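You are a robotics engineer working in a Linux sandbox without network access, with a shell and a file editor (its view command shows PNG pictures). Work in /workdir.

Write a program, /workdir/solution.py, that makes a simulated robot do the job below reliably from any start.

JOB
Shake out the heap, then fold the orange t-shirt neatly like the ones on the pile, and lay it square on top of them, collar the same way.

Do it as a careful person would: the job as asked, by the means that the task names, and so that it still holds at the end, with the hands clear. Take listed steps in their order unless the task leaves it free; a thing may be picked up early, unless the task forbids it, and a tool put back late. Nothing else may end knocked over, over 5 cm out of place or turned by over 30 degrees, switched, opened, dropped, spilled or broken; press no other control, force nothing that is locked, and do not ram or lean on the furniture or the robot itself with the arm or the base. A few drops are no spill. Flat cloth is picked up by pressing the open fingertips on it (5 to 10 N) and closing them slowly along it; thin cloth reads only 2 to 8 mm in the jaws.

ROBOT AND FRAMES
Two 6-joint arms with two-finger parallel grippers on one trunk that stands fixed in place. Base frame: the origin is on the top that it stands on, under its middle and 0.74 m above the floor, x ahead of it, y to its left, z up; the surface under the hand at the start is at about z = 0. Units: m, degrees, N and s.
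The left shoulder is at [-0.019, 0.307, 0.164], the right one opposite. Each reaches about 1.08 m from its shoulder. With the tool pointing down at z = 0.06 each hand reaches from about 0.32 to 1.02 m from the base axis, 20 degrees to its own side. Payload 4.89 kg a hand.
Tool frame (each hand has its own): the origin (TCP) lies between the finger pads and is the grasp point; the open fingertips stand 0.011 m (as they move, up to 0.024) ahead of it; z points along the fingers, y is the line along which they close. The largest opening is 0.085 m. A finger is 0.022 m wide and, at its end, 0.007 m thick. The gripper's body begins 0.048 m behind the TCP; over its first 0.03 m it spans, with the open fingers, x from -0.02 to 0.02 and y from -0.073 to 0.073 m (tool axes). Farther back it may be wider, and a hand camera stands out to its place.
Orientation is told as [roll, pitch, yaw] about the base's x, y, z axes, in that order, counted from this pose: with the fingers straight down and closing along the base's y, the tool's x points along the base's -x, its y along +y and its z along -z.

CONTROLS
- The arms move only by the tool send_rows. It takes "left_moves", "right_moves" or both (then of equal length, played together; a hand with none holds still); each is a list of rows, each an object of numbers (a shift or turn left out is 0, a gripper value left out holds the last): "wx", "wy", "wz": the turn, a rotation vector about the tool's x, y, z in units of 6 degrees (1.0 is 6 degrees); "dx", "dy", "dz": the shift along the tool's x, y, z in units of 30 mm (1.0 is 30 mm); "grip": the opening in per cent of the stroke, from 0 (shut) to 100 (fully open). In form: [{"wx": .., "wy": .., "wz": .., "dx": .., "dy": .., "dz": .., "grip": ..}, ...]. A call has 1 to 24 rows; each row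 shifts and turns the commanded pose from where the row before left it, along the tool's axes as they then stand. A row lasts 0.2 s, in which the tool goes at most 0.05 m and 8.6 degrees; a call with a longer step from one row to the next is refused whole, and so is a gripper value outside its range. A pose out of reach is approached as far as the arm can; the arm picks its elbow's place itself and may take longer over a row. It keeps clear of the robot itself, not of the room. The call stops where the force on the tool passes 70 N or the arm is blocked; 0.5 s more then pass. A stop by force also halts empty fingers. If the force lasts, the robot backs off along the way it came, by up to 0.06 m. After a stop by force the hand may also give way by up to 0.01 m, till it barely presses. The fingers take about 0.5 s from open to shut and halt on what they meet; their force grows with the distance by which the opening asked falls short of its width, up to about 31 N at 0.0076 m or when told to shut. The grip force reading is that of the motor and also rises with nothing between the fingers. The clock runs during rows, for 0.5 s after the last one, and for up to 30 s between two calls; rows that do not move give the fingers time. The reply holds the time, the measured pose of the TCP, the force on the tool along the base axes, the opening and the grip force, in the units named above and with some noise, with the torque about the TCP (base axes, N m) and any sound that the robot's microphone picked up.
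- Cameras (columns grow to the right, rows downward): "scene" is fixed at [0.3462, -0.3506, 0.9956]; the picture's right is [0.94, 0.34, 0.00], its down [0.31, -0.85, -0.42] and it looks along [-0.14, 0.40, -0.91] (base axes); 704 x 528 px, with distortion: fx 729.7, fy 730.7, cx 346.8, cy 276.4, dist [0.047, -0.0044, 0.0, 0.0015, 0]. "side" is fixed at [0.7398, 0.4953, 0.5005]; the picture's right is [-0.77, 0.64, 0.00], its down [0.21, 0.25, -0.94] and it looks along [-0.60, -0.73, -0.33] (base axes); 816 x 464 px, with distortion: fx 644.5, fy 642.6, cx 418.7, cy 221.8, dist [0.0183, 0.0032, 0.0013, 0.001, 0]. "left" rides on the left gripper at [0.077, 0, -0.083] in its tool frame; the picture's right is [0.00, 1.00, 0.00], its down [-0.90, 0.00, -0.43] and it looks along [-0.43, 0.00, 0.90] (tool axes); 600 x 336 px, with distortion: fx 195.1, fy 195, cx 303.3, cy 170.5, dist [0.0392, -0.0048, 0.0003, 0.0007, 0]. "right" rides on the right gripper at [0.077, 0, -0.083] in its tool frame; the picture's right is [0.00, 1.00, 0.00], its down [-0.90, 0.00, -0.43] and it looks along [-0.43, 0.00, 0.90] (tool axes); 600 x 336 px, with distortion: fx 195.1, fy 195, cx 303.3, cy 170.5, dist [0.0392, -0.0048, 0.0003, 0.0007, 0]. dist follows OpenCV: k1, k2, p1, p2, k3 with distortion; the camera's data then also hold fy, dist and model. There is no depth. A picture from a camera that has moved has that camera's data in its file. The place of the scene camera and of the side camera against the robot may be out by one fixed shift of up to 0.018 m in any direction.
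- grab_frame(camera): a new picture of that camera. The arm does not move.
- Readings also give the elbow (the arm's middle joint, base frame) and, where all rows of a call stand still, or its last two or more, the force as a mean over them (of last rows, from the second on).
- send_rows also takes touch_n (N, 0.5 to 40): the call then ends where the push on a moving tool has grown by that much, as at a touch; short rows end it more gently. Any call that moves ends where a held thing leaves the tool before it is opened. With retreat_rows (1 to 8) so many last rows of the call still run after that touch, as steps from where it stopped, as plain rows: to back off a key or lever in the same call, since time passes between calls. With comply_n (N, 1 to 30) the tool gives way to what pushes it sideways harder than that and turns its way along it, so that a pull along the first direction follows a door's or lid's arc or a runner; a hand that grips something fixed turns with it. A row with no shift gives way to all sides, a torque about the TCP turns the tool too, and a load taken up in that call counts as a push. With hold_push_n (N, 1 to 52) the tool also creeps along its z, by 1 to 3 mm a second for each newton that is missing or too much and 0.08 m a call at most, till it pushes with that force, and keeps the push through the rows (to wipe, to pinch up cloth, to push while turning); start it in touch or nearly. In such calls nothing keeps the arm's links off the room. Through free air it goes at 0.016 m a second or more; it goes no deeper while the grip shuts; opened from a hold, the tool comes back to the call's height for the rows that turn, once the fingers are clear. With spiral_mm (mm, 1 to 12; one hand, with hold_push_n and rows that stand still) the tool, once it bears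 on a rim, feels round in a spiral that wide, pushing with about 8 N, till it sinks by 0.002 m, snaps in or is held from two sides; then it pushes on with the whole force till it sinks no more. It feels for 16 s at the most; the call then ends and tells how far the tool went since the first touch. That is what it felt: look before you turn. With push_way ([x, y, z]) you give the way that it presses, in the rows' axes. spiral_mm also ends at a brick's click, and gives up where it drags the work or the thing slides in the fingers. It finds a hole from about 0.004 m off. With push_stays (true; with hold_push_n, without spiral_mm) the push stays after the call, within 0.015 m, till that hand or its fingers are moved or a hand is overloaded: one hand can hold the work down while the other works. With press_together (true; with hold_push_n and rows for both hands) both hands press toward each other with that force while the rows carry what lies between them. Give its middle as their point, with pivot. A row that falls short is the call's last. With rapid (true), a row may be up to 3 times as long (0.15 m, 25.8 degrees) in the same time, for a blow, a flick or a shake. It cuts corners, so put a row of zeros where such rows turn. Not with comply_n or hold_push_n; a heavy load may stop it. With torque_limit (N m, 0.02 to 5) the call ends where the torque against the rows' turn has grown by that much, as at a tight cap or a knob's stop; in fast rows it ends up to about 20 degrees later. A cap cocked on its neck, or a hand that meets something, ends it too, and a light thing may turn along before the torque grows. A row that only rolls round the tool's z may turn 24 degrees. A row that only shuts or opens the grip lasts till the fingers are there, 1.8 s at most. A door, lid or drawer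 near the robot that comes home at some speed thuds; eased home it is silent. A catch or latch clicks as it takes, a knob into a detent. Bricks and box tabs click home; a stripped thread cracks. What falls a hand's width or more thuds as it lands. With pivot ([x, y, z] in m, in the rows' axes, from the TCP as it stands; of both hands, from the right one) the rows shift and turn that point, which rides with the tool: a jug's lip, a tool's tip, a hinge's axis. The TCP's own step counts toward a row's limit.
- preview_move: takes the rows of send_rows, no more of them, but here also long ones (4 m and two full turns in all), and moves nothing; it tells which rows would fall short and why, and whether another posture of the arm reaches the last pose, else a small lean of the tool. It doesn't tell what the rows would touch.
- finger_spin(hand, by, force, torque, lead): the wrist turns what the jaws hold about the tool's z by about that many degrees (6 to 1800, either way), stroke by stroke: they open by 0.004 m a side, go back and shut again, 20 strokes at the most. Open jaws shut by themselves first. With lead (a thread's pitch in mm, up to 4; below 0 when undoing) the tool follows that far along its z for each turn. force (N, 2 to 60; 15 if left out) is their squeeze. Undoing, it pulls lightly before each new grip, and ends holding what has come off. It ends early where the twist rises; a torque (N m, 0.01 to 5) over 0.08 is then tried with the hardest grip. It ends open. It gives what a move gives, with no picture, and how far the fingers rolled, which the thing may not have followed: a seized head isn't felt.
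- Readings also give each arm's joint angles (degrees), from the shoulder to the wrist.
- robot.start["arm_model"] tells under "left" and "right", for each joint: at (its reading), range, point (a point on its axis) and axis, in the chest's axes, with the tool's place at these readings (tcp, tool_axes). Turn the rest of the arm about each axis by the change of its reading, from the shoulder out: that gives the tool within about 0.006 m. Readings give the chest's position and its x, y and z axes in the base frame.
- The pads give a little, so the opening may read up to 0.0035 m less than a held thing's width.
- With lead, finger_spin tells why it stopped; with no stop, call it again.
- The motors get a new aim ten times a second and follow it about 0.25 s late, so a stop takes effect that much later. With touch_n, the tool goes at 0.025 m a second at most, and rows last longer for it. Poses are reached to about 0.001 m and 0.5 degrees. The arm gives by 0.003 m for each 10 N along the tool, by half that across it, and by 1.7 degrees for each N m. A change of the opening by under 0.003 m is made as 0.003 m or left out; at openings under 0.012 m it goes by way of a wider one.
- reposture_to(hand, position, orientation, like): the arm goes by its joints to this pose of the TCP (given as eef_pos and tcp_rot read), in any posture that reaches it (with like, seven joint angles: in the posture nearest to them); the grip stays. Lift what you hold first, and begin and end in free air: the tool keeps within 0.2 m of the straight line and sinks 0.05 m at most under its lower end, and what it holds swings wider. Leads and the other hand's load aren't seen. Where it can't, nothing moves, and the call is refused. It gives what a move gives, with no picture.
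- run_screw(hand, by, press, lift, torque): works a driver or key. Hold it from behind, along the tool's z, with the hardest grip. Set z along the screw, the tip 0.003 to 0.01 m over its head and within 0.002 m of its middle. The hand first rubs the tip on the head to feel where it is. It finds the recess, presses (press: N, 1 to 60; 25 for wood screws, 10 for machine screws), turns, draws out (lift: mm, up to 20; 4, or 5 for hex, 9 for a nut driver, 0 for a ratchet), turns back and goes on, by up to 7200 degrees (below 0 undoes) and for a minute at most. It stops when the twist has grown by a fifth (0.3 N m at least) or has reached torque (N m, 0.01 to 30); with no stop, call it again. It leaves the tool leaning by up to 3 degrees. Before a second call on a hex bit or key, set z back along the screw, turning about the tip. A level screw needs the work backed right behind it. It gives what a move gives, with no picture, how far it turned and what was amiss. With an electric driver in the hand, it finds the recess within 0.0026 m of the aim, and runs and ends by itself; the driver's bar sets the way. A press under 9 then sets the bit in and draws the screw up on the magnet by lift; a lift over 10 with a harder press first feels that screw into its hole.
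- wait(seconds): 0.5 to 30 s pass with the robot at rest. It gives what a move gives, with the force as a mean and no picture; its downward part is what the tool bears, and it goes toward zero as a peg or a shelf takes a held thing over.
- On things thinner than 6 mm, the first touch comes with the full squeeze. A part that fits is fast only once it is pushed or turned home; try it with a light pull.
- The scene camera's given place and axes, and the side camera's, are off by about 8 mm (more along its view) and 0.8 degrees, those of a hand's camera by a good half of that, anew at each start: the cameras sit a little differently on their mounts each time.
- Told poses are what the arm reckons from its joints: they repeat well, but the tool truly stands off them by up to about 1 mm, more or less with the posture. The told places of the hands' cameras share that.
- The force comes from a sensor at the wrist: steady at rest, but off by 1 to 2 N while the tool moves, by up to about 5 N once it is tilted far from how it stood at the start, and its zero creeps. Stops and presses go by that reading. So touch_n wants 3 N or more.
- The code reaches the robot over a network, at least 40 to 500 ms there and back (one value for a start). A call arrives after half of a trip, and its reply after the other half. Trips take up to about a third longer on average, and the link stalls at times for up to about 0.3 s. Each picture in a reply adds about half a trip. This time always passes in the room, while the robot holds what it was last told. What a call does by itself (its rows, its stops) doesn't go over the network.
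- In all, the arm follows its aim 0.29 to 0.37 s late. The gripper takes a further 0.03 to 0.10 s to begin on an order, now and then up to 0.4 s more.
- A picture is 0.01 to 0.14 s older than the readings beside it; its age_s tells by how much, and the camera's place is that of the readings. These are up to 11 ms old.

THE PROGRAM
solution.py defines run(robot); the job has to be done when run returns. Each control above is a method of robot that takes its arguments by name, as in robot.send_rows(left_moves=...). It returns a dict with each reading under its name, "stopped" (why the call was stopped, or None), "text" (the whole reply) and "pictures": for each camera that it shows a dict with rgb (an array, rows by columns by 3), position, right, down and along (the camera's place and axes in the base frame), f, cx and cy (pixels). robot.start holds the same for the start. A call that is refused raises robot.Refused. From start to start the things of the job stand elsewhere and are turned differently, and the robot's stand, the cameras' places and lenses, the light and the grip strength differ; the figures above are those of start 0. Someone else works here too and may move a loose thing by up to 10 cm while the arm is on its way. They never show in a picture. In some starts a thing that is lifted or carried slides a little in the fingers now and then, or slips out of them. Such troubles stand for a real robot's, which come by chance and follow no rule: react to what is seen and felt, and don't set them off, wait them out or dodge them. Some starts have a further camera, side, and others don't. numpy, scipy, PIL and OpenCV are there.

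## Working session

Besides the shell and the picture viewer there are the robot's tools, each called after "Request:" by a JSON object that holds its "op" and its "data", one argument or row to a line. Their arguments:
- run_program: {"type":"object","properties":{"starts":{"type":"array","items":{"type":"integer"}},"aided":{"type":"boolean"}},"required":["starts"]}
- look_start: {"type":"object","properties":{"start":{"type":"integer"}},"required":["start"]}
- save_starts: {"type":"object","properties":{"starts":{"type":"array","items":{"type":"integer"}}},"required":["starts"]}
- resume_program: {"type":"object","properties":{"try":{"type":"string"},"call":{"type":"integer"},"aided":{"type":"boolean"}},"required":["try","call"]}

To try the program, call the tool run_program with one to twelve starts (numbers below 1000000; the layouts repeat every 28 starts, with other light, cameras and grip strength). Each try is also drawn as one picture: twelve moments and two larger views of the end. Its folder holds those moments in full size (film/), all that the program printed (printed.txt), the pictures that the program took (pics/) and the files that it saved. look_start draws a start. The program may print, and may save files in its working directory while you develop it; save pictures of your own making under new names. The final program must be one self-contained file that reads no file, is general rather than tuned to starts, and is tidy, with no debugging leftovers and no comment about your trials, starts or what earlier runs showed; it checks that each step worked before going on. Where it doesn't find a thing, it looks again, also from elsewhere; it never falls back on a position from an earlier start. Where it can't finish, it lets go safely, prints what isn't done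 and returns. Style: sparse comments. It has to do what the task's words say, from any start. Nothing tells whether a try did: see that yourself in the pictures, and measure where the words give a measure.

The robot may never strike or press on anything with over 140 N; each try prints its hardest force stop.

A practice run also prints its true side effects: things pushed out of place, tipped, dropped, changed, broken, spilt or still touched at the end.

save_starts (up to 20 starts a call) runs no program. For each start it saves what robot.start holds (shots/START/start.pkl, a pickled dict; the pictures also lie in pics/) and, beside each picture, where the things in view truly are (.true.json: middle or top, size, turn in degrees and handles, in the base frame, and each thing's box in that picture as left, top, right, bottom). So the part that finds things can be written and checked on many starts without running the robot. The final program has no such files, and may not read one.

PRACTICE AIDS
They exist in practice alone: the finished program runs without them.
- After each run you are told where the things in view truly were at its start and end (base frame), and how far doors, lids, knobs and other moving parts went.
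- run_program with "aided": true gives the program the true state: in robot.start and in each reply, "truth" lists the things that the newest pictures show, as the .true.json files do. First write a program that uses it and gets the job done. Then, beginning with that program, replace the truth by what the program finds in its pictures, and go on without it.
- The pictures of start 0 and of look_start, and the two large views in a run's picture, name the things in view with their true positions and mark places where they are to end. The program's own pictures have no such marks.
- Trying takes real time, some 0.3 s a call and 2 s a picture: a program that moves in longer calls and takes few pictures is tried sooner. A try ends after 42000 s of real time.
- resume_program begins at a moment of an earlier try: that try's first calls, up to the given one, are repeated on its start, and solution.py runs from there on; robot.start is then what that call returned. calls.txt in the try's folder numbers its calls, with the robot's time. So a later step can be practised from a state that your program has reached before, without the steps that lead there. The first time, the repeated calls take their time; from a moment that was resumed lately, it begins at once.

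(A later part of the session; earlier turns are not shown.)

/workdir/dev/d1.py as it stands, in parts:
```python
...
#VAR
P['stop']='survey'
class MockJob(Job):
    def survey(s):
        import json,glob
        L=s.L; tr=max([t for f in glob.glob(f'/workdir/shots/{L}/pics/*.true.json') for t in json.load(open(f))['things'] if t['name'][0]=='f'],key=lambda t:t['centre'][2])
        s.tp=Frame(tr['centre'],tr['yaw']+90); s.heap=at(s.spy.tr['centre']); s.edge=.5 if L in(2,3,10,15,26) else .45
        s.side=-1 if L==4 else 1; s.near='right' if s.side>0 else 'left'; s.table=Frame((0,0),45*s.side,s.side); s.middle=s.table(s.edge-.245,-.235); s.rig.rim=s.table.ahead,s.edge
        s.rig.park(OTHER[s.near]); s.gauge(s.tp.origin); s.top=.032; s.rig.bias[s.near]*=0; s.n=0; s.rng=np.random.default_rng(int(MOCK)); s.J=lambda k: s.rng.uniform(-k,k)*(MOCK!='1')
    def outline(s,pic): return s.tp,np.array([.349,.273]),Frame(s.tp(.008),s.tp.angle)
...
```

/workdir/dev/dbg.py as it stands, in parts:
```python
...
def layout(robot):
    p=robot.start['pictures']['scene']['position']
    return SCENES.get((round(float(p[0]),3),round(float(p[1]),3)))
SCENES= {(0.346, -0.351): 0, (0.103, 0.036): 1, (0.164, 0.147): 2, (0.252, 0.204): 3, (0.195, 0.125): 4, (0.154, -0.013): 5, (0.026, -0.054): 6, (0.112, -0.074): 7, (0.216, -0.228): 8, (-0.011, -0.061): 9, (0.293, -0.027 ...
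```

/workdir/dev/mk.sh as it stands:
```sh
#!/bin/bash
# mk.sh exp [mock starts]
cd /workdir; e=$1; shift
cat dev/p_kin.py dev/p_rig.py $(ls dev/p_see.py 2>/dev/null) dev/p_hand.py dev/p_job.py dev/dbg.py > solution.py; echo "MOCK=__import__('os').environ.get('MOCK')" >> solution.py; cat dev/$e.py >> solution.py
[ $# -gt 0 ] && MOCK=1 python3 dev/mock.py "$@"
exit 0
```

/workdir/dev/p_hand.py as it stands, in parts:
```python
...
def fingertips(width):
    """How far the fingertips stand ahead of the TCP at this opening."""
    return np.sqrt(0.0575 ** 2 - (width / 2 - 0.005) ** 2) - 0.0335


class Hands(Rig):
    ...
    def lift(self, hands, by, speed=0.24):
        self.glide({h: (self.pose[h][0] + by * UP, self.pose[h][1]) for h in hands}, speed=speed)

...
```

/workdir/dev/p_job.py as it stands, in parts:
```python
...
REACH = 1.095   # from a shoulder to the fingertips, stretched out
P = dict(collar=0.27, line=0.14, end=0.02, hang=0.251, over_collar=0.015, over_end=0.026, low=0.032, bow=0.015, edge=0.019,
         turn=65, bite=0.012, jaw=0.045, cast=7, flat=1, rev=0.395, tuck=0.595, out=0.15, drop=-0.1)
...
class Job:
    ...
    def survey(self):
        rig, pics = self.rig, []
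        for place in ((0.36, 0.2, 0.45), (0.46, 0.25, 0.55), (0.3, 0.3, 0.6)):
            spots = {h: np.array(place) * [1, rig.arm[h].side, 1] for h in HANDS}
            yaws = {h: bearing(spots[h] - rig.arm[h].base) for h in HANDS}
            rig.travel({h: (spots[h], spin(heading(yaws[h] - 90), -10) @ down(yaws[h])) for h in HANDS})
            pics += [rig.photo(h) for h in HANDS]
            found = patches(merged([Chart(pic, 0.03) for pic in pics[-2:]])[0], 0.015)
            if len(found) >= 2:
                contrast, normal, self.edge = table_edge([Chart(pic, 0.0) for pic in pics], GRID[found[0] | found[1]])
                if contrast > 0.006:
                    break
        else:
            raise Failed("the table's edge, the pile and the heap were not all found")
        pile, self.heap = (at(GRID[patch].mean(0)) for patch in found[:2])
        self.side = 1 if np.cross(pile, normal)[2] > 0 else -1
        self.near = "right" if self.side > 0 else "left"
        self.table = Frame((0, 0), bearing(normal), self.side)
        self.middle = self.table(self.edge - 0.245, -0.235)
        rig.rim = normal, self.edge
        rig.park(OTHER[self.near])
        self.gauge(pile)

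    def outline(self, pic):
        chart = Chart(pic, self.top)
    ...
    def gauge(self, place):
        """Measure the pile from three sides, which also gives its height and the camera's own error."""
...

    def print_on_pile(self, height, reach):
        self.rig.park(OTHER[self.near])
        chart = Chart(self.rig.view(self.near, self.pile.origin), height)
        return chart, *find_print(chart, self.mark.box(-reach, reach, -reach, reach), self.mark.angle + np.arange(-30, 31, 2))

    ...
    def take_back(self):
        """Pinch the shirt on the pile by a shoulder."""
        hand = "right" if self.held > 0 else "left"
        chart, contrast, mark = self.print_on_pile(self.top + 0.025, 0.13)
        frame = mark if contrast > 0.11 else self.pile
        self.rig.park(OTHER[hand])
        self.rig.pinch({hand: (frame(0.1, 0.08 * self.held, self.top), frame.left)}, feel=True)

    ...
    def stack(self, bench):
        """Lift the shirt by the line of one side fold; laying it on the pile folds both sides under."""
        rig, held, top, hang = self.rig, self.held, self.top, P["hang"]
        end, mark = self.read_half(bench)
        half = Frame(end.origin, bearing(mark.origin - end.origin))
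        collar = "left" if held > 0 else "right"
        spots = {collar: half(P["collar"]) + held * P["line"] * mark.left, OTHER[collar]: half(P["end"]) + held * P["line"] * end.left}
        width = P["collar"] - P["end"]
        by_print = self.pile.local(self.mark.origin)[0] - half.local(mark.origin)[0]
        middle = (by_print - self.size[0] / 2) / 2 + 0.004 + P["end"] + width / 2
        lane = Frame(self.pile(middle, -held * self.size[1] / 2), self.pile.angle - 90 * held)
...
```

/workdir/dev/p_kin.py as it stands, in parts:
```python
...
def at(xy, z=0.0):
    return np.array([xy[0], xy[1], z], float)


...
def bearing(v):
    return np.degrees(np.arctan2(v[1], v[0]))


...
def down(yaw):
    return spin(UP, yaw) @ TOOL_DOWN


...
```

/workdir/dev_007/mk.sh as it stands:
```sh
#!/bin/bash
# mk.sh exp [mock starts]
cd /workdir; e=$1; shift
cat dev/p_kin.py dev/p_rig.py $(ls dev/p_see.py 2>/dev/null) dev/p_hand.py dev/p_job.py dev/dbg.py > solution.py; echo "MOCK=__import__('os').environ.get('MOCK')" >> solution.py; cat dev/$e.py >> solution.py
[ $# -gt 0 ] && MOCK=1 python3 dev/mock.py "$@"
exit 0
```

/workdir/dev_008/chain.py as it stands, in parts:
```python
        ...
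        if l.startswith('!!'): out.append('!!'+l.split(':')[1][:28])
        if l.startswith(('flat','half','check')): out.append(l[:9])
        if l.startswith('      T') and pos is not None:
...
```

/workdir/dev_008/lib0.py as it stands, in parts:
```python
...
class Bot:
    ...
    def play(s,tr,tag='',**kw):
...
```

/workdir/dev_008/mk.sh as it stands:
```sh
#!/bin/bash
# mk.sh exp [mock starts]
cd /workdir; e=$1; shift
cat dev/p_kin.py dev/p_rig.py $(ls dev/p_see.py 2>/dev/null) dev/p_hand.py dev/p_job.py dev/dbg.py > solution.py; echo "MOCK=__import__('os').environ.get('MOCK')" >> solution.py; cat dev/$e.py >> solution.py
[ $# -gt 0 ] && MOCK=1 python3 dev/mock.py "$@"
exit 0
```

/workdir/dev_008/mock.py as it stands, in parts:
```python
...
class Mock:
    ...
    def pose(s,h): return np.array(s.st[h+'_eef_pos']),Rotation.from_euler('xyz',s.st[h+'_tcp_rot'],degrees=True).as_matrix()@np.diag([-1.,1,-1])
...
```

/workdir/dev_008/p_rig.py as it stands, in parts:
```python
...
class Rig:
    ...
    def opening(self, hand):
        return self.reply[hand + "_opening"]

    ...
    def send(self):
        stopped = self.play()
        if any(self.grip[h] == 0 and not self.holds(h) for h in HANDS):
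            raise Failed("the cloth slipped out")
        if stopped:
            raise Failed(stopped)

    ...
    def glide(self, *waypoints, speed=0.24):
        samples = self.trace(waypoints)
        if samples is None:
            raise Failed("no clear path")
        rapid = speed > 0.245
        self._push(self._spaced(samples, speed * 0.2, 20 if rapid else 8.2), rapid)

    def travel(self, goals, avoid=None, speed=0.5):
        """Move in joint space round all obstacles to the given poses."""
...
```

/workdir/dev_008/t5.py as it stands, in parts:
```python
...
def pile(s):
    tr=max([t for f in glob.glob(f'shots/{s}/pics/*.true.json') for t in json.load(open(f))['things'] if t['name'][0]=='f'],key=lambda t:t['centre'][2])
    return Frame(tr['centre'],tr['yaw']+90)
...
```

```bash
cd /workdir && python3 - <<'E'
def sub(f,a,b,n=1):
    s=open(f).read(); assert s.count(a)>=1,(f,a); assert n!=1 or s.count(a)==1,(f,a,s.count(a)); open(f,'w').write(s.replace(a,b))
J='dev/p_job.py'
sub(J,'''    def print_on_pile(''','''    def feel_top(self):
        """The pile's height by touch, which is surer than by sight."""
        rig, hand = self.rig, self.near
        axes, ahead = down(bearing(self.pile.origin - rig.arm[hand].base)), fingertips(rig.opening(hand))
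        rig.travel({hand: (at(self.pile.origin, self.top + ahead + 0.03), axes)})
        rig.send()
        rig.glide({hand: (at(self.pile.origin, self.top + ahead - 0.015), axes)}, speed=0.03)
        rig.play(touch_n=3.5)
        self.level = np.clip(rig.pose[hand][0][2] - ahead, self.top - 0.01, self.top + 0.015)
        print("level", rig.pose[hand][0][2] - ahead, self.top)
        rig.lift((hand,), 0.1)

    def print_on_pile(''')
sub(J,'''        self.gauge(pile)
''','''        self.gauge(pile)
        self.feel_top()
''')
sub(J,'rig, held, top, hang = self.rig, self.held, self.top, P["hang"]','rig, held, top, hang = self.rig, self.held, self.level, P["hang"]')
sub(J,'hang=0.251, over_collar=0.015, over_end=0.026, low=0.032','hang=0.247, over_collar=0.015, over_end=0.026, low=0.028')
sub(J,'0.08 * self.held, self.top)','0.08 * self.held, self.level)')
sub('dev/d1.py',"s.top=.032;","s.top=.032; s.feel_top(); s.level=.039;")
sub('dev/d1.py',"P['stop']='survey'\n","P['notes']=2\n")
sub('dev/dbg.py',"""    return SCENES.get((round(float(p[0]),3),round(float(p[1]),3)))""","""    return SCENES.get((round(float(p[0]),3),round(float(p[1]),3)))""")
E
dev/mk.sh d1; (FAULT=quiet MOCK=2 python3 dev/mock.py $(seq 0 13) > /tmp/m1 2>&1 &  FAULT=quiet MOCK=2 python3 dev/mock.py $(seq 14 27) > /tmp/m2 2>&1; wait); cat /tmp/m1 /tmp/m2 | cut -c1-200
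```

```text
0 t=164 ok
1 t=164 ok
2 t=165 ok
3 t=164 ok
4 t=160 ok
5 t=163 ok
6 t=163 ok
7 t=164 ok
8 t=164 ok
9 t=164 ok
10 t=164 ok
11 t=163 ok
12 t=164 ok
13 t=163 ok
14 t=164 ok
15 t=165 ok
16 t=164 ok
17 t=163 ok
18 t=164 ok
19 t=164 ok
20 t=164 ok
21 t=164 ok
22 t=164 ok
23 t=164 ok
24 t=163 ok
25 t=164 ok
26 t=165 ok
27 t=164 ok
```

```bash
cd /workdir && sed -i "s/^P\['notes'\]=2/P['notes']=1/" dev/d1.py && dev/mk.sh d1 && cp solution.py dev/sol_012.py
```

```text
(no output)
```

Request:
{"op": "run_program", "data": {
  "starts": [1012,1008,1009,1010,1011,1016,1019,1021,1024,1030,1032,1034],
  "aided": true
}}

```text
start 1012: the program ran to its end; ended at 282 s after 110 calls; force stops 0; side effects: visitor tee is still touched; picture: runs/012_start1012/film.png
truly, at the start (base frame, m): orange t-shirt middle [0.194, 0.149, 0.044], its own corners (two of the hem, then the upper outer ends) [[0.122, 0.21, 0.004], [0.215, 0.155, 0.002], [0.048, 0.117, 0.012], [0.187, 0.24, 0.001]], the middle of its top edge [0.249, 0.049, 0.005], 12% lying open; folded orange t-shirt middle [0.441, 0.491, 0.029], turned 67.0 degrees; folded orange t-shirt middle [0.442, 0.491, 0.009], turned 64.0 degrees
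truly, at the end (base frame, m): orange t-shirt middle [0.533, 0.029, 0.178], its own corners (two of the hem, then the upper outer ends) [[0.55, -0.264, 0.301], [0.498, -0.043, 0.014], [0.535, 0.346, 0.315], [0.419, -0.007, 0.005]], the middle of its top edge [0.552, 0.057, 0.212], 15% lying open; folded orange t-shirt middle [0.441, 0.491, 0.029], turned 67.0 degrees; folded orange t-shirt middle [0.442, 0.491, 0.009], turned 64.0 degrees
None t=278 spread@107: the shirt did not open out ['spread:1095']; FAILED RuntimeError('enough')

start 1008: the program ran to its end; ended at 183 s after 67 calls; force stops 0; side effects: none; picture: runs/012_start1008/film.png
truly, at the start (base frame, m): orange t-shirt middle [0.22, -0.123, 0.044], its own corners (two of the hem, then the upper outer ends) [[0.28, -0.051, 0.004], [0.225, -0.144, 0.002], [0.188, 0.022, 0.012], [0.311, -0.116, 0.001]], the middle of its top edge [0.12, -0.178, 0.005], 12% lying open; folded orange t-shirt middle [0.578, -0.368, 0.029], turned -49.0 degrees; folded orange t-shirt middle [0.583, -0.366, 0.009], turned -52.0 degrees
truly, at the end (base frame, m): orange t-shirt middle [0.563, -0.384, 0.051], its own corners (two of the hem, then the upper outer ends) [[0.653, -0.252, 0.047], [0.675, -0.314, 0.041], [0.57, -0.324, 0.04], [0.614, -0.375, 0.054]], the middle of its top edge [0.689, -0.269, 0.044], 28% lying open; folded orange t-shirt middle [0.578, -0.368, 0.029], turned -49.0 degrees; folded orange t-shirt middle [0.583, -0.366, 0.009], turned -52.0 degrees
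None t=181 ok

start 1009: the program ran to its end; ended at 218 s after 99 calls; force stops 0; side effects: visitor tee is still touched; picture: runs/012_start1009/film.png
truly, at the start (base frame, m): orange t-shirt middle [0.22, -0.123, 0.044], its own corners (two of the hem, then the upper outer ends) [[0.28, -0.051, 0.004], [0.225, -0.144, 0.002], [0.188, 0.022, 0.012], [0.311, -0.116, 0.001]], the middle of its top edge [0.12, -0.178, 0.005], 12% lying open; folded orange t-shirt middle [0.548, -0.406, 0.029], turned -34.0 degrees; folded orange t-shirt middle [0.541, -0.397, 0.009], turned -37.0 degrees
truly, at the end (base frame, m): orange t-shirt middle [0.535, -0.028, 0.197], its own corners (two of the hem, then the upper outer ends) [[0.536, -0.271, 0.304], [0.496, -0.098, 0.022], [0.53, 0.304, 0.314], [0.455, -0.091, 0.002]], the middle of its top edge [0.554, 0.01, 0.226], 14% lying open; folded orange t-shirt middle [0.548, -0.406, 0.029], turned -34.0 degrees; folded orange t-shirt middle [0.541, -0.397, 0.009], turned -37.0 degrees
None t=217 spread@96: the shirt did not open out ['spread:1095']; FAILED RuntimeError('enough')

start 1010: the program ran to its end; ended at 245 s after 89 calls; force stops 0; side effects: none; picture: runs/012_start1010/film.png
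truly, at the start (base frame, m): orange t-shirt middle [0.22, -0.052, 0.044], its own corners (two of the hem, then the upper outer ends) [[0.28, 0.02, 0.004], [0.225, -0.073, 0.002], [0.188, 0.093, 0.012], [0.311, -0.046, 0.001]], the middle of its top edge [0.12, -0.108, 0.005], 12% lying open; folded orange t-shirt middle [0.589, -0.248, 0.029], turned -30.0 degrees; folded orange t-shirt middle [0.585, -0.243, 0.009], turned -32.0 degrees
truly, at the end (base frame, m): orange t-shirt middle [0.581, -0.257, 0.052], its own corners (two of the hem, then the upper outer ends) [[0.628, -0.141, 0.041], [0.702, -0.168, 0.041], [0.583, -0.19, 0.04], [0.646, -0.246, 0.051]], the middle of its top edge [0.665, -0.097, 0.041], 28% lying open; folded orange t-shirt middle [0.589, -0.248, 0.029], turned -30.0 degrees; folded orange t-shirt middle [0.585, -0.243, 0.009], turned -32.0 degrees
None t=242 ok

start 1011: the program ran to its end; ended at 237 s after 79 calls; force stops 0; side effects: none; picture: runs/012_start1011/film.png
truly, at the start (base frame, m): orange t-shirt middle [0.22, -0.052, 0.044], its own corners (two of the hem, then the upper outer ends) [[0.28, 0.02, 0.004], [0.225, -0.073, 0.002], [0.188, 0.093, 0.012], [0.311, -0.046, 0.001]], the middle of its top edge [0.12, -0.108, 0.005], 12% lying open; folded orange t-shirt middle [0.565, -0.341, 0.029], turned -45.0 degrees; folded orange t-shirt middle [0.567, -0.335, 0.009], turned -47.0 degrees
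truly, at the end (base frame, m): orange t-shirt middle [0.557, -0.347, 0.051], its own corners (two of the hem, then the upper outer ends) [[0.641, -0.243, 0.047], [0.697, -0.279, 0.041], [0.555, -0.293, 0.04], [0.628, -0.349, 0.05]], the middle of its top edge [0.683, -0.218, 0.041], 29% lying open; folded orange t-shirt middle [0.565, -0.341, 0.029], turned -45.0 degrees; folded orange t-shirt middle [0.567, -0.335, 0.009], turned -47.0 degrees
None t=234 ok

start 1016: the program ran to its end; ended at 189 s after 77 calls; force stops 0; side effects: visitor tee is still touched; picture: runs/012_start1016/film.png
truly, at the start (base frame, m): orange t-shirt middle [0.22, -0.123, 0.044], its own corners (two of the hem, then the upper outer ends) [[0.28, -0.051, 0.004], [0.225, -0.144, 0.002], [0.188, 0.022, 0.012], [0.311, -0.116, 0.001]], the middle of its top edge [0.12, -0.178, 0.005], 12% lying open; folded orange t-shirt middle [0.588, -0.411, 0.029], turned -42.0 degrees; folded orange t-shirt middle [0.586, -0.403, 0.009], turned -44.0 degrees
truly, at the end (base frame, m): orange t-shirt middle [0.363, -0.033, 0.366], its own corners (two of the hem, then the upper outer ends) [[0.316, -0.378, 0.254], [0.34, -0.273, 0.559], [0.354, 0.239, 0.61], [0.346, -0.014, 0.001]], the middle of its top edge [0.399, 0.21, 0.24], 12% lying open
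None t=187 spread@74: the shirt did not open out ['spread:1095']; FAILED RuntimeError('enough')

start 1019: the program ran to its end; ended at 228 s after 103 calls; force stops 0; side effects: visitor tee is still touched; picture: runs/012_start1019/film.png
truly, at the start (base frame, m): orange t-shirt middle [0.22, -0.123, 0.044], its own corners (two of the hem, then the upper outer ends) [[0.28, -0.051, 0.004], [0.225, -0.144, 0.002], [0.188, 0.022, 0.012], [0.311, -0.116, 0.001]], the middle of its top edge [0.12, -0.178, 0.005], 12% lying open; folded orange t-shirt middle [0.558, -0.395, 0.029], turned -44.0 degrees; folded orange t-shirt middle [0.559, -0.388, 0.009], turned -47.0 degrees
truly, at the end (base frame, m): orange t-shirt middle [0.527, -0.082, 0.253], its own corners (two of the hem, then the upper outer ends) [[0.542, -0.33, 0.261], [0.54, -0.191, 0.223], [0.532, 0.311, 0.316], [0.526, -0.281, 0.13]], the middle of its top edge [0.496, -0.049, 0.232], 15% lying open; folded orange t-shirt middle [0.558, -0.395, 0.029], turned -44.0 degrees; folded orange t-shirt middle [0.559, -0.388, 0.009], turned -47.0 degrees
None t=227 spread@100: the shirt did not open out ['spread:1095']; FAILED RuntimeError('enough')

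start 1021: the program ran to its end; ended at 193 s after 67 calls; force stops 0; side effects: none; picture: runs/012_start1021/film.png
truly, at the start (base frame, m): orange t-shirt middle [0.22, -0.123, 0.044], its own corners (two of the hem, then the upper outer ends) [[0.28, -0.051, 0.004], [0.225, -0.144, 0.002], [0.188, 0.022, 0.012], [0.311, -0.116, 0.001]], the middle of its top edge [0.12, -0.178, 0.005], 12% lying open; folded orange t-shirt middle [0.559, -0.296, 0.029], turned -36.0 degrees; folded orange t-shirt middle [0.552, -0.285, 0.009], turned -39.0 degrees
truly, at the end (base frame, m): orange t-shirt middle [0.549, -0.308, 0.055], its own corners (two of the hem, then the upper outer ends) [[0.607, -0.15, 0.051], [0.636, -0.232, 0.041], [0.551, -0.269, 0.04], [0.615, -0.299, 0.063]], the middle of its top edge [0.66, -0.174, 0.042], 27% lying open; folded orange t-shirt middle [0.559, -0.296, 0.029], turned -36.0 degrees; folded orange t-shirt middle [0.552, -0.285, 0.009], turned -39.0 degrees
None t=191 ok

start 1024: the program ran to its end; ended at 184 s after 66 calls; force stops 0; side effects: none; picture: runs/012_start1024/film.png
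truly, at the start (base frame, m): orange t-shirt middle [0.22, -0.123, 0.044], its own corners (two of the hem, then the upper outer ends) [[0.28, -0.051, 0.004], [0.225, -0.144, 0.002], [0.188, 0.022, 0.012], [0.311, -0.116, 0.001]], the middle of its top edge [0.12, -0.178, 0.005], 12% lying open; folded orange t-shirt middle [0.607, -0.373, 0.029], turned -34.0 degrees; folded orange t-shirt middle [0.601, -0.364, 0.009], turned -36.0 degrees
truly, at the end (base frame, m): orange t-shirt middle [0.601, -0.387, 0.051], its own corners (two of the hem, then the upper outer ends) [[0.647, -0.243, 0.042], [0.704, -0.293, 0.041], [0.6, -0.315, 0.04], [0.658, -0.379, 0.049]], the middle of its top edge [0.694, -0.228, 0.041], 30% lying open; folded orange t-shirt middle [0.607, -0.373, 0.029], turned -34.0 degrees; folded orange t-shirt middle [0.601, -0.364, 0.009], turned -36.0 degrees
None t=182 ok

start 1030: the program ran to its end; ended at 212 s after 98 calls; force stops 0; side effects: visitor tee is still touched; picture: runs/012_start1030/film.png
truly, at the start (base frame, m): orange t-shirt middle [0.22, -0.123, 0.044], its own corners (two of the hem, then the upper outer ends) [[0.28, -0.051, 0.004], [0.225, -0.144, 0.002], [0.188, 0.022, 0.012], [0.311, -0.116, 0.001]], the middle of its top edge [0.12, -0.178, 0.005], 12% lying open; folded orange t-shirt middle [0.575, -0.382, 0.029], turned -51.0 degrees; folded orange t-shirt middle [0.579, -0.379, 0.009], turned -54.0 degrees
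truly, at the end (base frame, m): orange t-shirt middle [0.53, -0.047, 0.169], its own corners (two of the hem, then the upper outer ends) [[0.494, -0.346, 0.31], [0.505, -0.143, 0.028], [0.532, 0.283, 0.314], [0.393, -0.154, 0.009]], the middle of its top edge [0.549, 0.154, 0.075], 19% lying open; folded orange t-shirt middle [0.575, -0.382, 0.029], turned -51.0 degrees; folded orange t-shirt middle [0.579, -0.379, 0.009], turned -54.0 degrees
None t=212 spread@95: the shirt did not open out ['spread:1095']; FAILED RuntimeError('enough')

start 1032: the program ran to its end; ended at 228 s after 111 calls; force stops 0; side effects: visitor tee is still touched; picture: runs/012_start1032/film.png
truly, at the start (base frame, m): orange t-shirt middle [0.22, -0.123, 0.044], its own corners (two of the hem, then the upper outer ends) [[0.28, -0.051, 0.004], [0.225, -0.144, 0.002], [0.188, 0.022, 0.012], [0.311, -0.116, 0.001]], the middle of its top edge [0.12, -0.178, 0.005], 12% lying open; folded orange t-shirt middle [0.577, -0.398, 0.029], turned -35.0 degrees; folded orange t-shirt middle [0.57, -0.388, 0.009], turned -37.0 degrees
truly, at the end (base frame, m): orange t-shirt middle [0.538, -0.01, 0.205], its own corners (two of the hem, then the upper outer ends) [[0.531, -0.346, 0.302], [0.509, -0.093, 0.047], [0.529, 0.332, 0.31], [0.508, -0.061, 0.001]], the middle of its top edge [0.537, 0.024, 0.279], 14% lying open; folded orange t-shirt middle [0.577, -0.398, 0.029], turned -35.0 degrees; folded orange t-shirt middle [0.57, -0.388, 0.009], turned -37.0 degrees
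None t=228 spread@108: the shirt did not open out ['spread:1095']; FAILED RuntimeError('enough')

start 1034: the program ran to its end; ended at 201 s after 89 calls; force stops 0; side effects: visitor tee is still touched; picture: runs/012_start1034/film.png
truly, at the start (base frame, m): orange t-shirt middle [0.22, -0.052, 0.044], its own corners (two of the hem, then the upper outer ends) [[0.28, 0.02, 0.004], [0.225, -0.073, 0.002], [0.188, 0.093, 0.012], [0.311, -0.046, 0.001]], the middle of its top edge [0.12, -0.108, 0.005], 12% lying open; folded orange t-shirt middle [0.578, -0.254, 0.029], turned -33.0 degrees; folded orange t-shirt middle [0.572, -0.246, 0.009], turned -35.0 degrees
truly, at the end (base frame, m): orange t-shirt middle [0.498, -0.005, 0.132], its own corners (two of the hem, then the upper outer ends) [[0.451, -0.318, 0.067], [0.528, -0.225, 0.18], [0.561, 0.3, 0.318], [0.41, -0.022, 0.001]], the middle of its top edge [0.48, 0.245, 0.0], 37% lying open; folded orange t-shirt middle [0.578, -0.255, 0.029], turned -33.0 degrees; folded orange t-shirt middle [0.572, -0.246, 0.009], turned -35.0 degrees
None t=200 spread@86: the shirt did not open out ['spread:1095']; FAILED RuntimeError('enough')
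```

```bash
cd /workdir; S=1012,1008,1009,1010,1011,1016,1019,1021,1024,1030,1032,1034; sed -i "s/if l.startswith(('flat','half','check')): out.append(l\[:9\])/if l.startswith(('flat','half','check')): out.append(l[:9])\n        if l.startswith('width'): out.append('w'+l.split()[1][1:])/" dev/chain.py; python3 dev/chain.py 012 $S | grep .; for s in ${S//,/ }; do echo -n "$s "; grep -hE '^(level|flat|half|check)' runs/012_start$s/log.txt | sed 's/np.float64//g' | sed -E 's/([0-9]\.[0-9]{3})[0-9]+/\1/g' | tr '\n' ' '; echo; done; python3 dev/fin.py 012 1008,1010,1011,1021,1024
```

```text
1012 take_t[S1/-]@22 w.715 spread[S1/h1]@31 spread[S1/-]@44 w.636 spread[S1/s1]@54 spread[S2/s1]@62 spread[S1/-]@67 w.67 spread[S1/h2]@77 spread[S2/h2]@77 spread[S1/h2]@85 spread[S1/-]@90 w.627 spread[S1/h3]@97 !! the shirt did not open out  spread[S1/h3]@105
1008 take_t[S1/-]@19 w.706 spread[S1/s1]@28 lay_fl[H2/h2]@39 flat 0.2  half 0.19 check 0.2
1009 take_t[S1/-]@19 w.739 spread[S1/-]@32 w.64 spread[S1/s1]@42 spread[S1/-]@55 w.694 spread[S2/h1]@65 spread[S2/-]@78 w.615 spread[S1/h5]@86 !! the shirt did not open out  spread[S1/h5]@94
1010 take_t[S1/-]@19 w.685 spread[S1/h1]@27 spread[S1/h0]@35 spread[S1/h1]@35 spread[S1/-]@40 w.622 spread[S1/s1]@50 lay_fl[H3/h1]@61 flat 0.2  half 0.19 check 0.1
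1011 take_t[S2/-]@19 w.725 spread[S2/-]@30 w.64 spread[S2/s1]@40 lay_fl[H2/h2]@51 flat 0.21 half 0.2  check 0.2
1016 take_t[S2/-]@19 w.558 spread[-/s6]@33 w.561 spread[-/s6]@43 w.579 spread[S1/s6]@53 spread[S1/-]@66 w.557 !! the shirt did not open out  spread[S2/H5]@74
1019 take_t[S1/-]@19 w.706 spread[S1/h2]@29 spread[S1/h1]@29 spread[S1/h2]@33 spread[S1/h1]@37 spread[S1/-]@42 w.622 spread[S1/h7]@49 spread[S1/h6]@57 spread[S1/-]@62 w.64 spread[S1/h5]@70 spread[S1/h6]@74 spread[S1/-]@83 w.634 spread[S1/h4]@90 !! the shirt did not open out  spread[S1/h4]@98
1021 take_t[S1/-]@19 w.721 spread[S1/s1]@28 lay_fl[H1/h3]@39 flat 0.2  half 0.19 check 0.2
1024 take_t[S1/-]@19 w.652 spread[S1/s1]@27 lay_fl[H2/h2]@38 flat 0.19 half 0.18 check 0.1
1030 take_t[S0/-]@19 w.74 spread[S1/-]@31 w.676 spread[S0/s1]@42 spread[S0/-]@55 w.718 spread[S0/h1]@65 spread[S0/-]@78 w.601 spread[S0/h5]@85 spread[S0/h4]@89 !! the shirt did not open out  spread[S0/h4]@93
1032 take_t[S0/-]@19 w.706 spread[S1/h0]@29 spread[S1/-]@42 w.637 spread[S1/s1]@53 spread[S1/-]@66 w.711 spread[S1/h1]@77 spread[S1/-]@90 w.685 spread[S1/h1]@98 !! the shirt did not open out  spread[S1/h1]@106
1034 take_t[S1/-]@19 take_t[S2/-]@23 w.549 spread[-/s7]@33 w.555 spread[-/s7]@43 w.583 spread[S1/s7]@53 spread[S1/-]@66 w.597 spread[S1/H14]@76 !! the shirt did not open out  spread[S1/H14]@84
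1012 level 0.039 0.028 
1008 level 0.039 0.027 flat 0.2 [0.14  0.001] -0.3 half 0.19 [0.18  0.001] 0.4 ((0.181), (0.0)) check 0.201 ((-0.001), (-0.001)) -0.286 0 
1009 level 0.039 0.039 
1010 level 0.038 0.030 flat 0.2 [ 0.187 -0.001] 2.9 half 0.19 [ 0.189 -0.012] -1.1 ((0.194), (-0.0)) check 0.193 ((0.013), (0.003)) 2.526 0 
1011 level 0.039 0.036 flat 0.21 [ 0.18  -0.005] 2.3 half 0.2 [ 0.179 -0.007] 1.0 ((0.189), (-0.0)) check 0.209 ((0.011), (0.003)) 1.048 0 
1016 level 0.039 0.037 
1019 level 0.039 0.033 
1021 level 0.038 0.037 flat 0.2 [ 0.136 -0.012] -0.3 half 0.19 [0.177 0.008] 0.3 ((0.183), (-0.010)) check 0.216 ((0.001), (0.000)) -1.533 0 
1024 level 0.039 0.041 flat 0.19 [0.12  0.011] -1.8 half 0.18 [0.181 0.   ] 0.0 ((0.188), (-0.029)) check 0.192 ((0.006), (9.635e-05)) 1.536 0 
1030 level 0.039 0.035 
1032 level 0.039 0.036 
1034 level 0.039 0.028 
1008 corners [[-0.178, -0.135], [0.131, -0.154], [0.149, 0.124], [-0.175, 0.128]] neck [0.149 0.002] top 0.092 open 0.28 own [[0.133, 0.038], [0.109, -0.023], [0.023, 0.038], [0.023, -0.029]] pile est [-0.004 -0.001] 0.0 [0.348 0.272] 0.027
1010 corners [[-0.181, 0.13], [-0.153, -0.124], [0.161, -0.138], [0.152, 0.14]] neck [0.169 0.01 ] top 0.101 open 0.28 own [[0.112, 0.02], [0.126, -0.058], [0.047, 0.034], [0.03, -0.048]] pile est [-0.001 -0.001] 0.1 [0.348 0.271] 0.03
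1011 corners [[-0.167, 0.133], [-0.162, -0.125], [0.156, -0.139], [0.149, 0.146]] neck [0.17  0.004] top 0.092 open 0.29 own [[0.123, 0.016], [0.137, -0.049], [0.027, 0.041], [0.039, -0.05]] pile est [-0.003 -0.   ] 0.2 [0.349 0.272] 0.037
1021 corners [[-0.171, 0.133], [-0.176, -0.11], [0.148, -0.126], [0.158, 0.126]] neck [ 0.158 -0.01 ] top 0.09 open 0.27 own [[0.146, 0.047], [0.097, -0.025], [0.017, 0.022], [0.03, -0.047]] pile est [-0.003 -0.   ] -1.0 [0.349 0.272] 0.037
1024 corners [[-0.179, 0.124], [-0.167, -0.134], [0.152, -0.151], [0.138, 0.15]] neck [0.169 0.009] top 0.091 open 0.3 own [[0.13, 0.04], [0.121, -0.036], [0.044, 0.038], [0.024, -0.046]] pile est [-0.003  0.001] -0.6 [0.349 0.272] 0.041
```

View /workdir/v/fin.jpg

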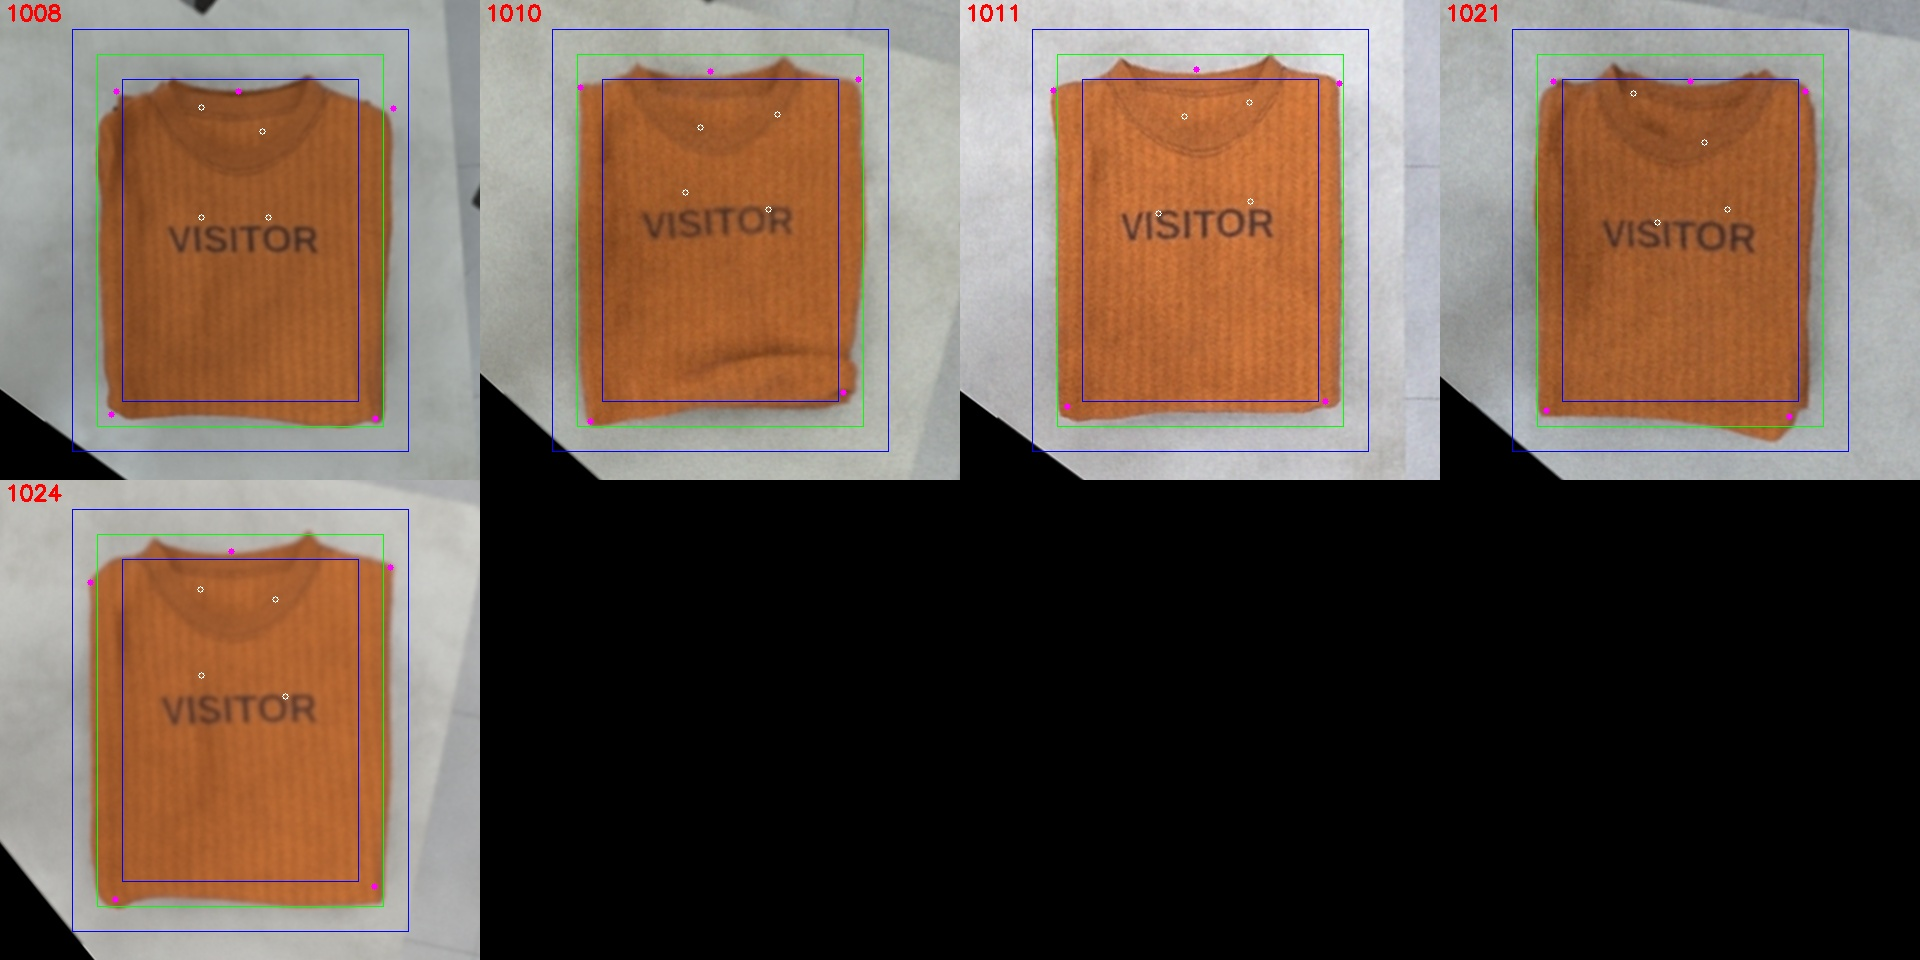

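```bash
cd /workdir; ls; ls dev; wc -l dev/p_*.py
```

```text
dev
dev_007
dev_008
pics
runs
shots
solution.py
start0
v
chain.py
d1.py
dbg.py
e1.py
e2.py
e3.py
fin.py
fl.py
idx.py
lay.py
lib0.py
m1.py
mk.sh
mock.py
o1.py
o2.py
o3.py
ov.py
p_hand.py
p_job.py
p_kin.py
p_rig.py
p_rig_old.py
p_see.py
p_see_old.py
s2.py
sel.py
sel2.py
show.py
sol_006.py
sol_007.py
sol_008.py
sol_012.py
stage.py
t1.py
t2.py
t3.py
t4.py
t5.py
t6.py
t7.py
t8.py
t9.py
u.py
  177 dev/p_hand.py
  469 dev/p_job.py
  170 dev/p_kin.py
  275 dev/p_rig.py
  228 dev/p_rig_old.py
  213 dev/p_see.py
   39 dev/p_see_old.py
 1571 total
```

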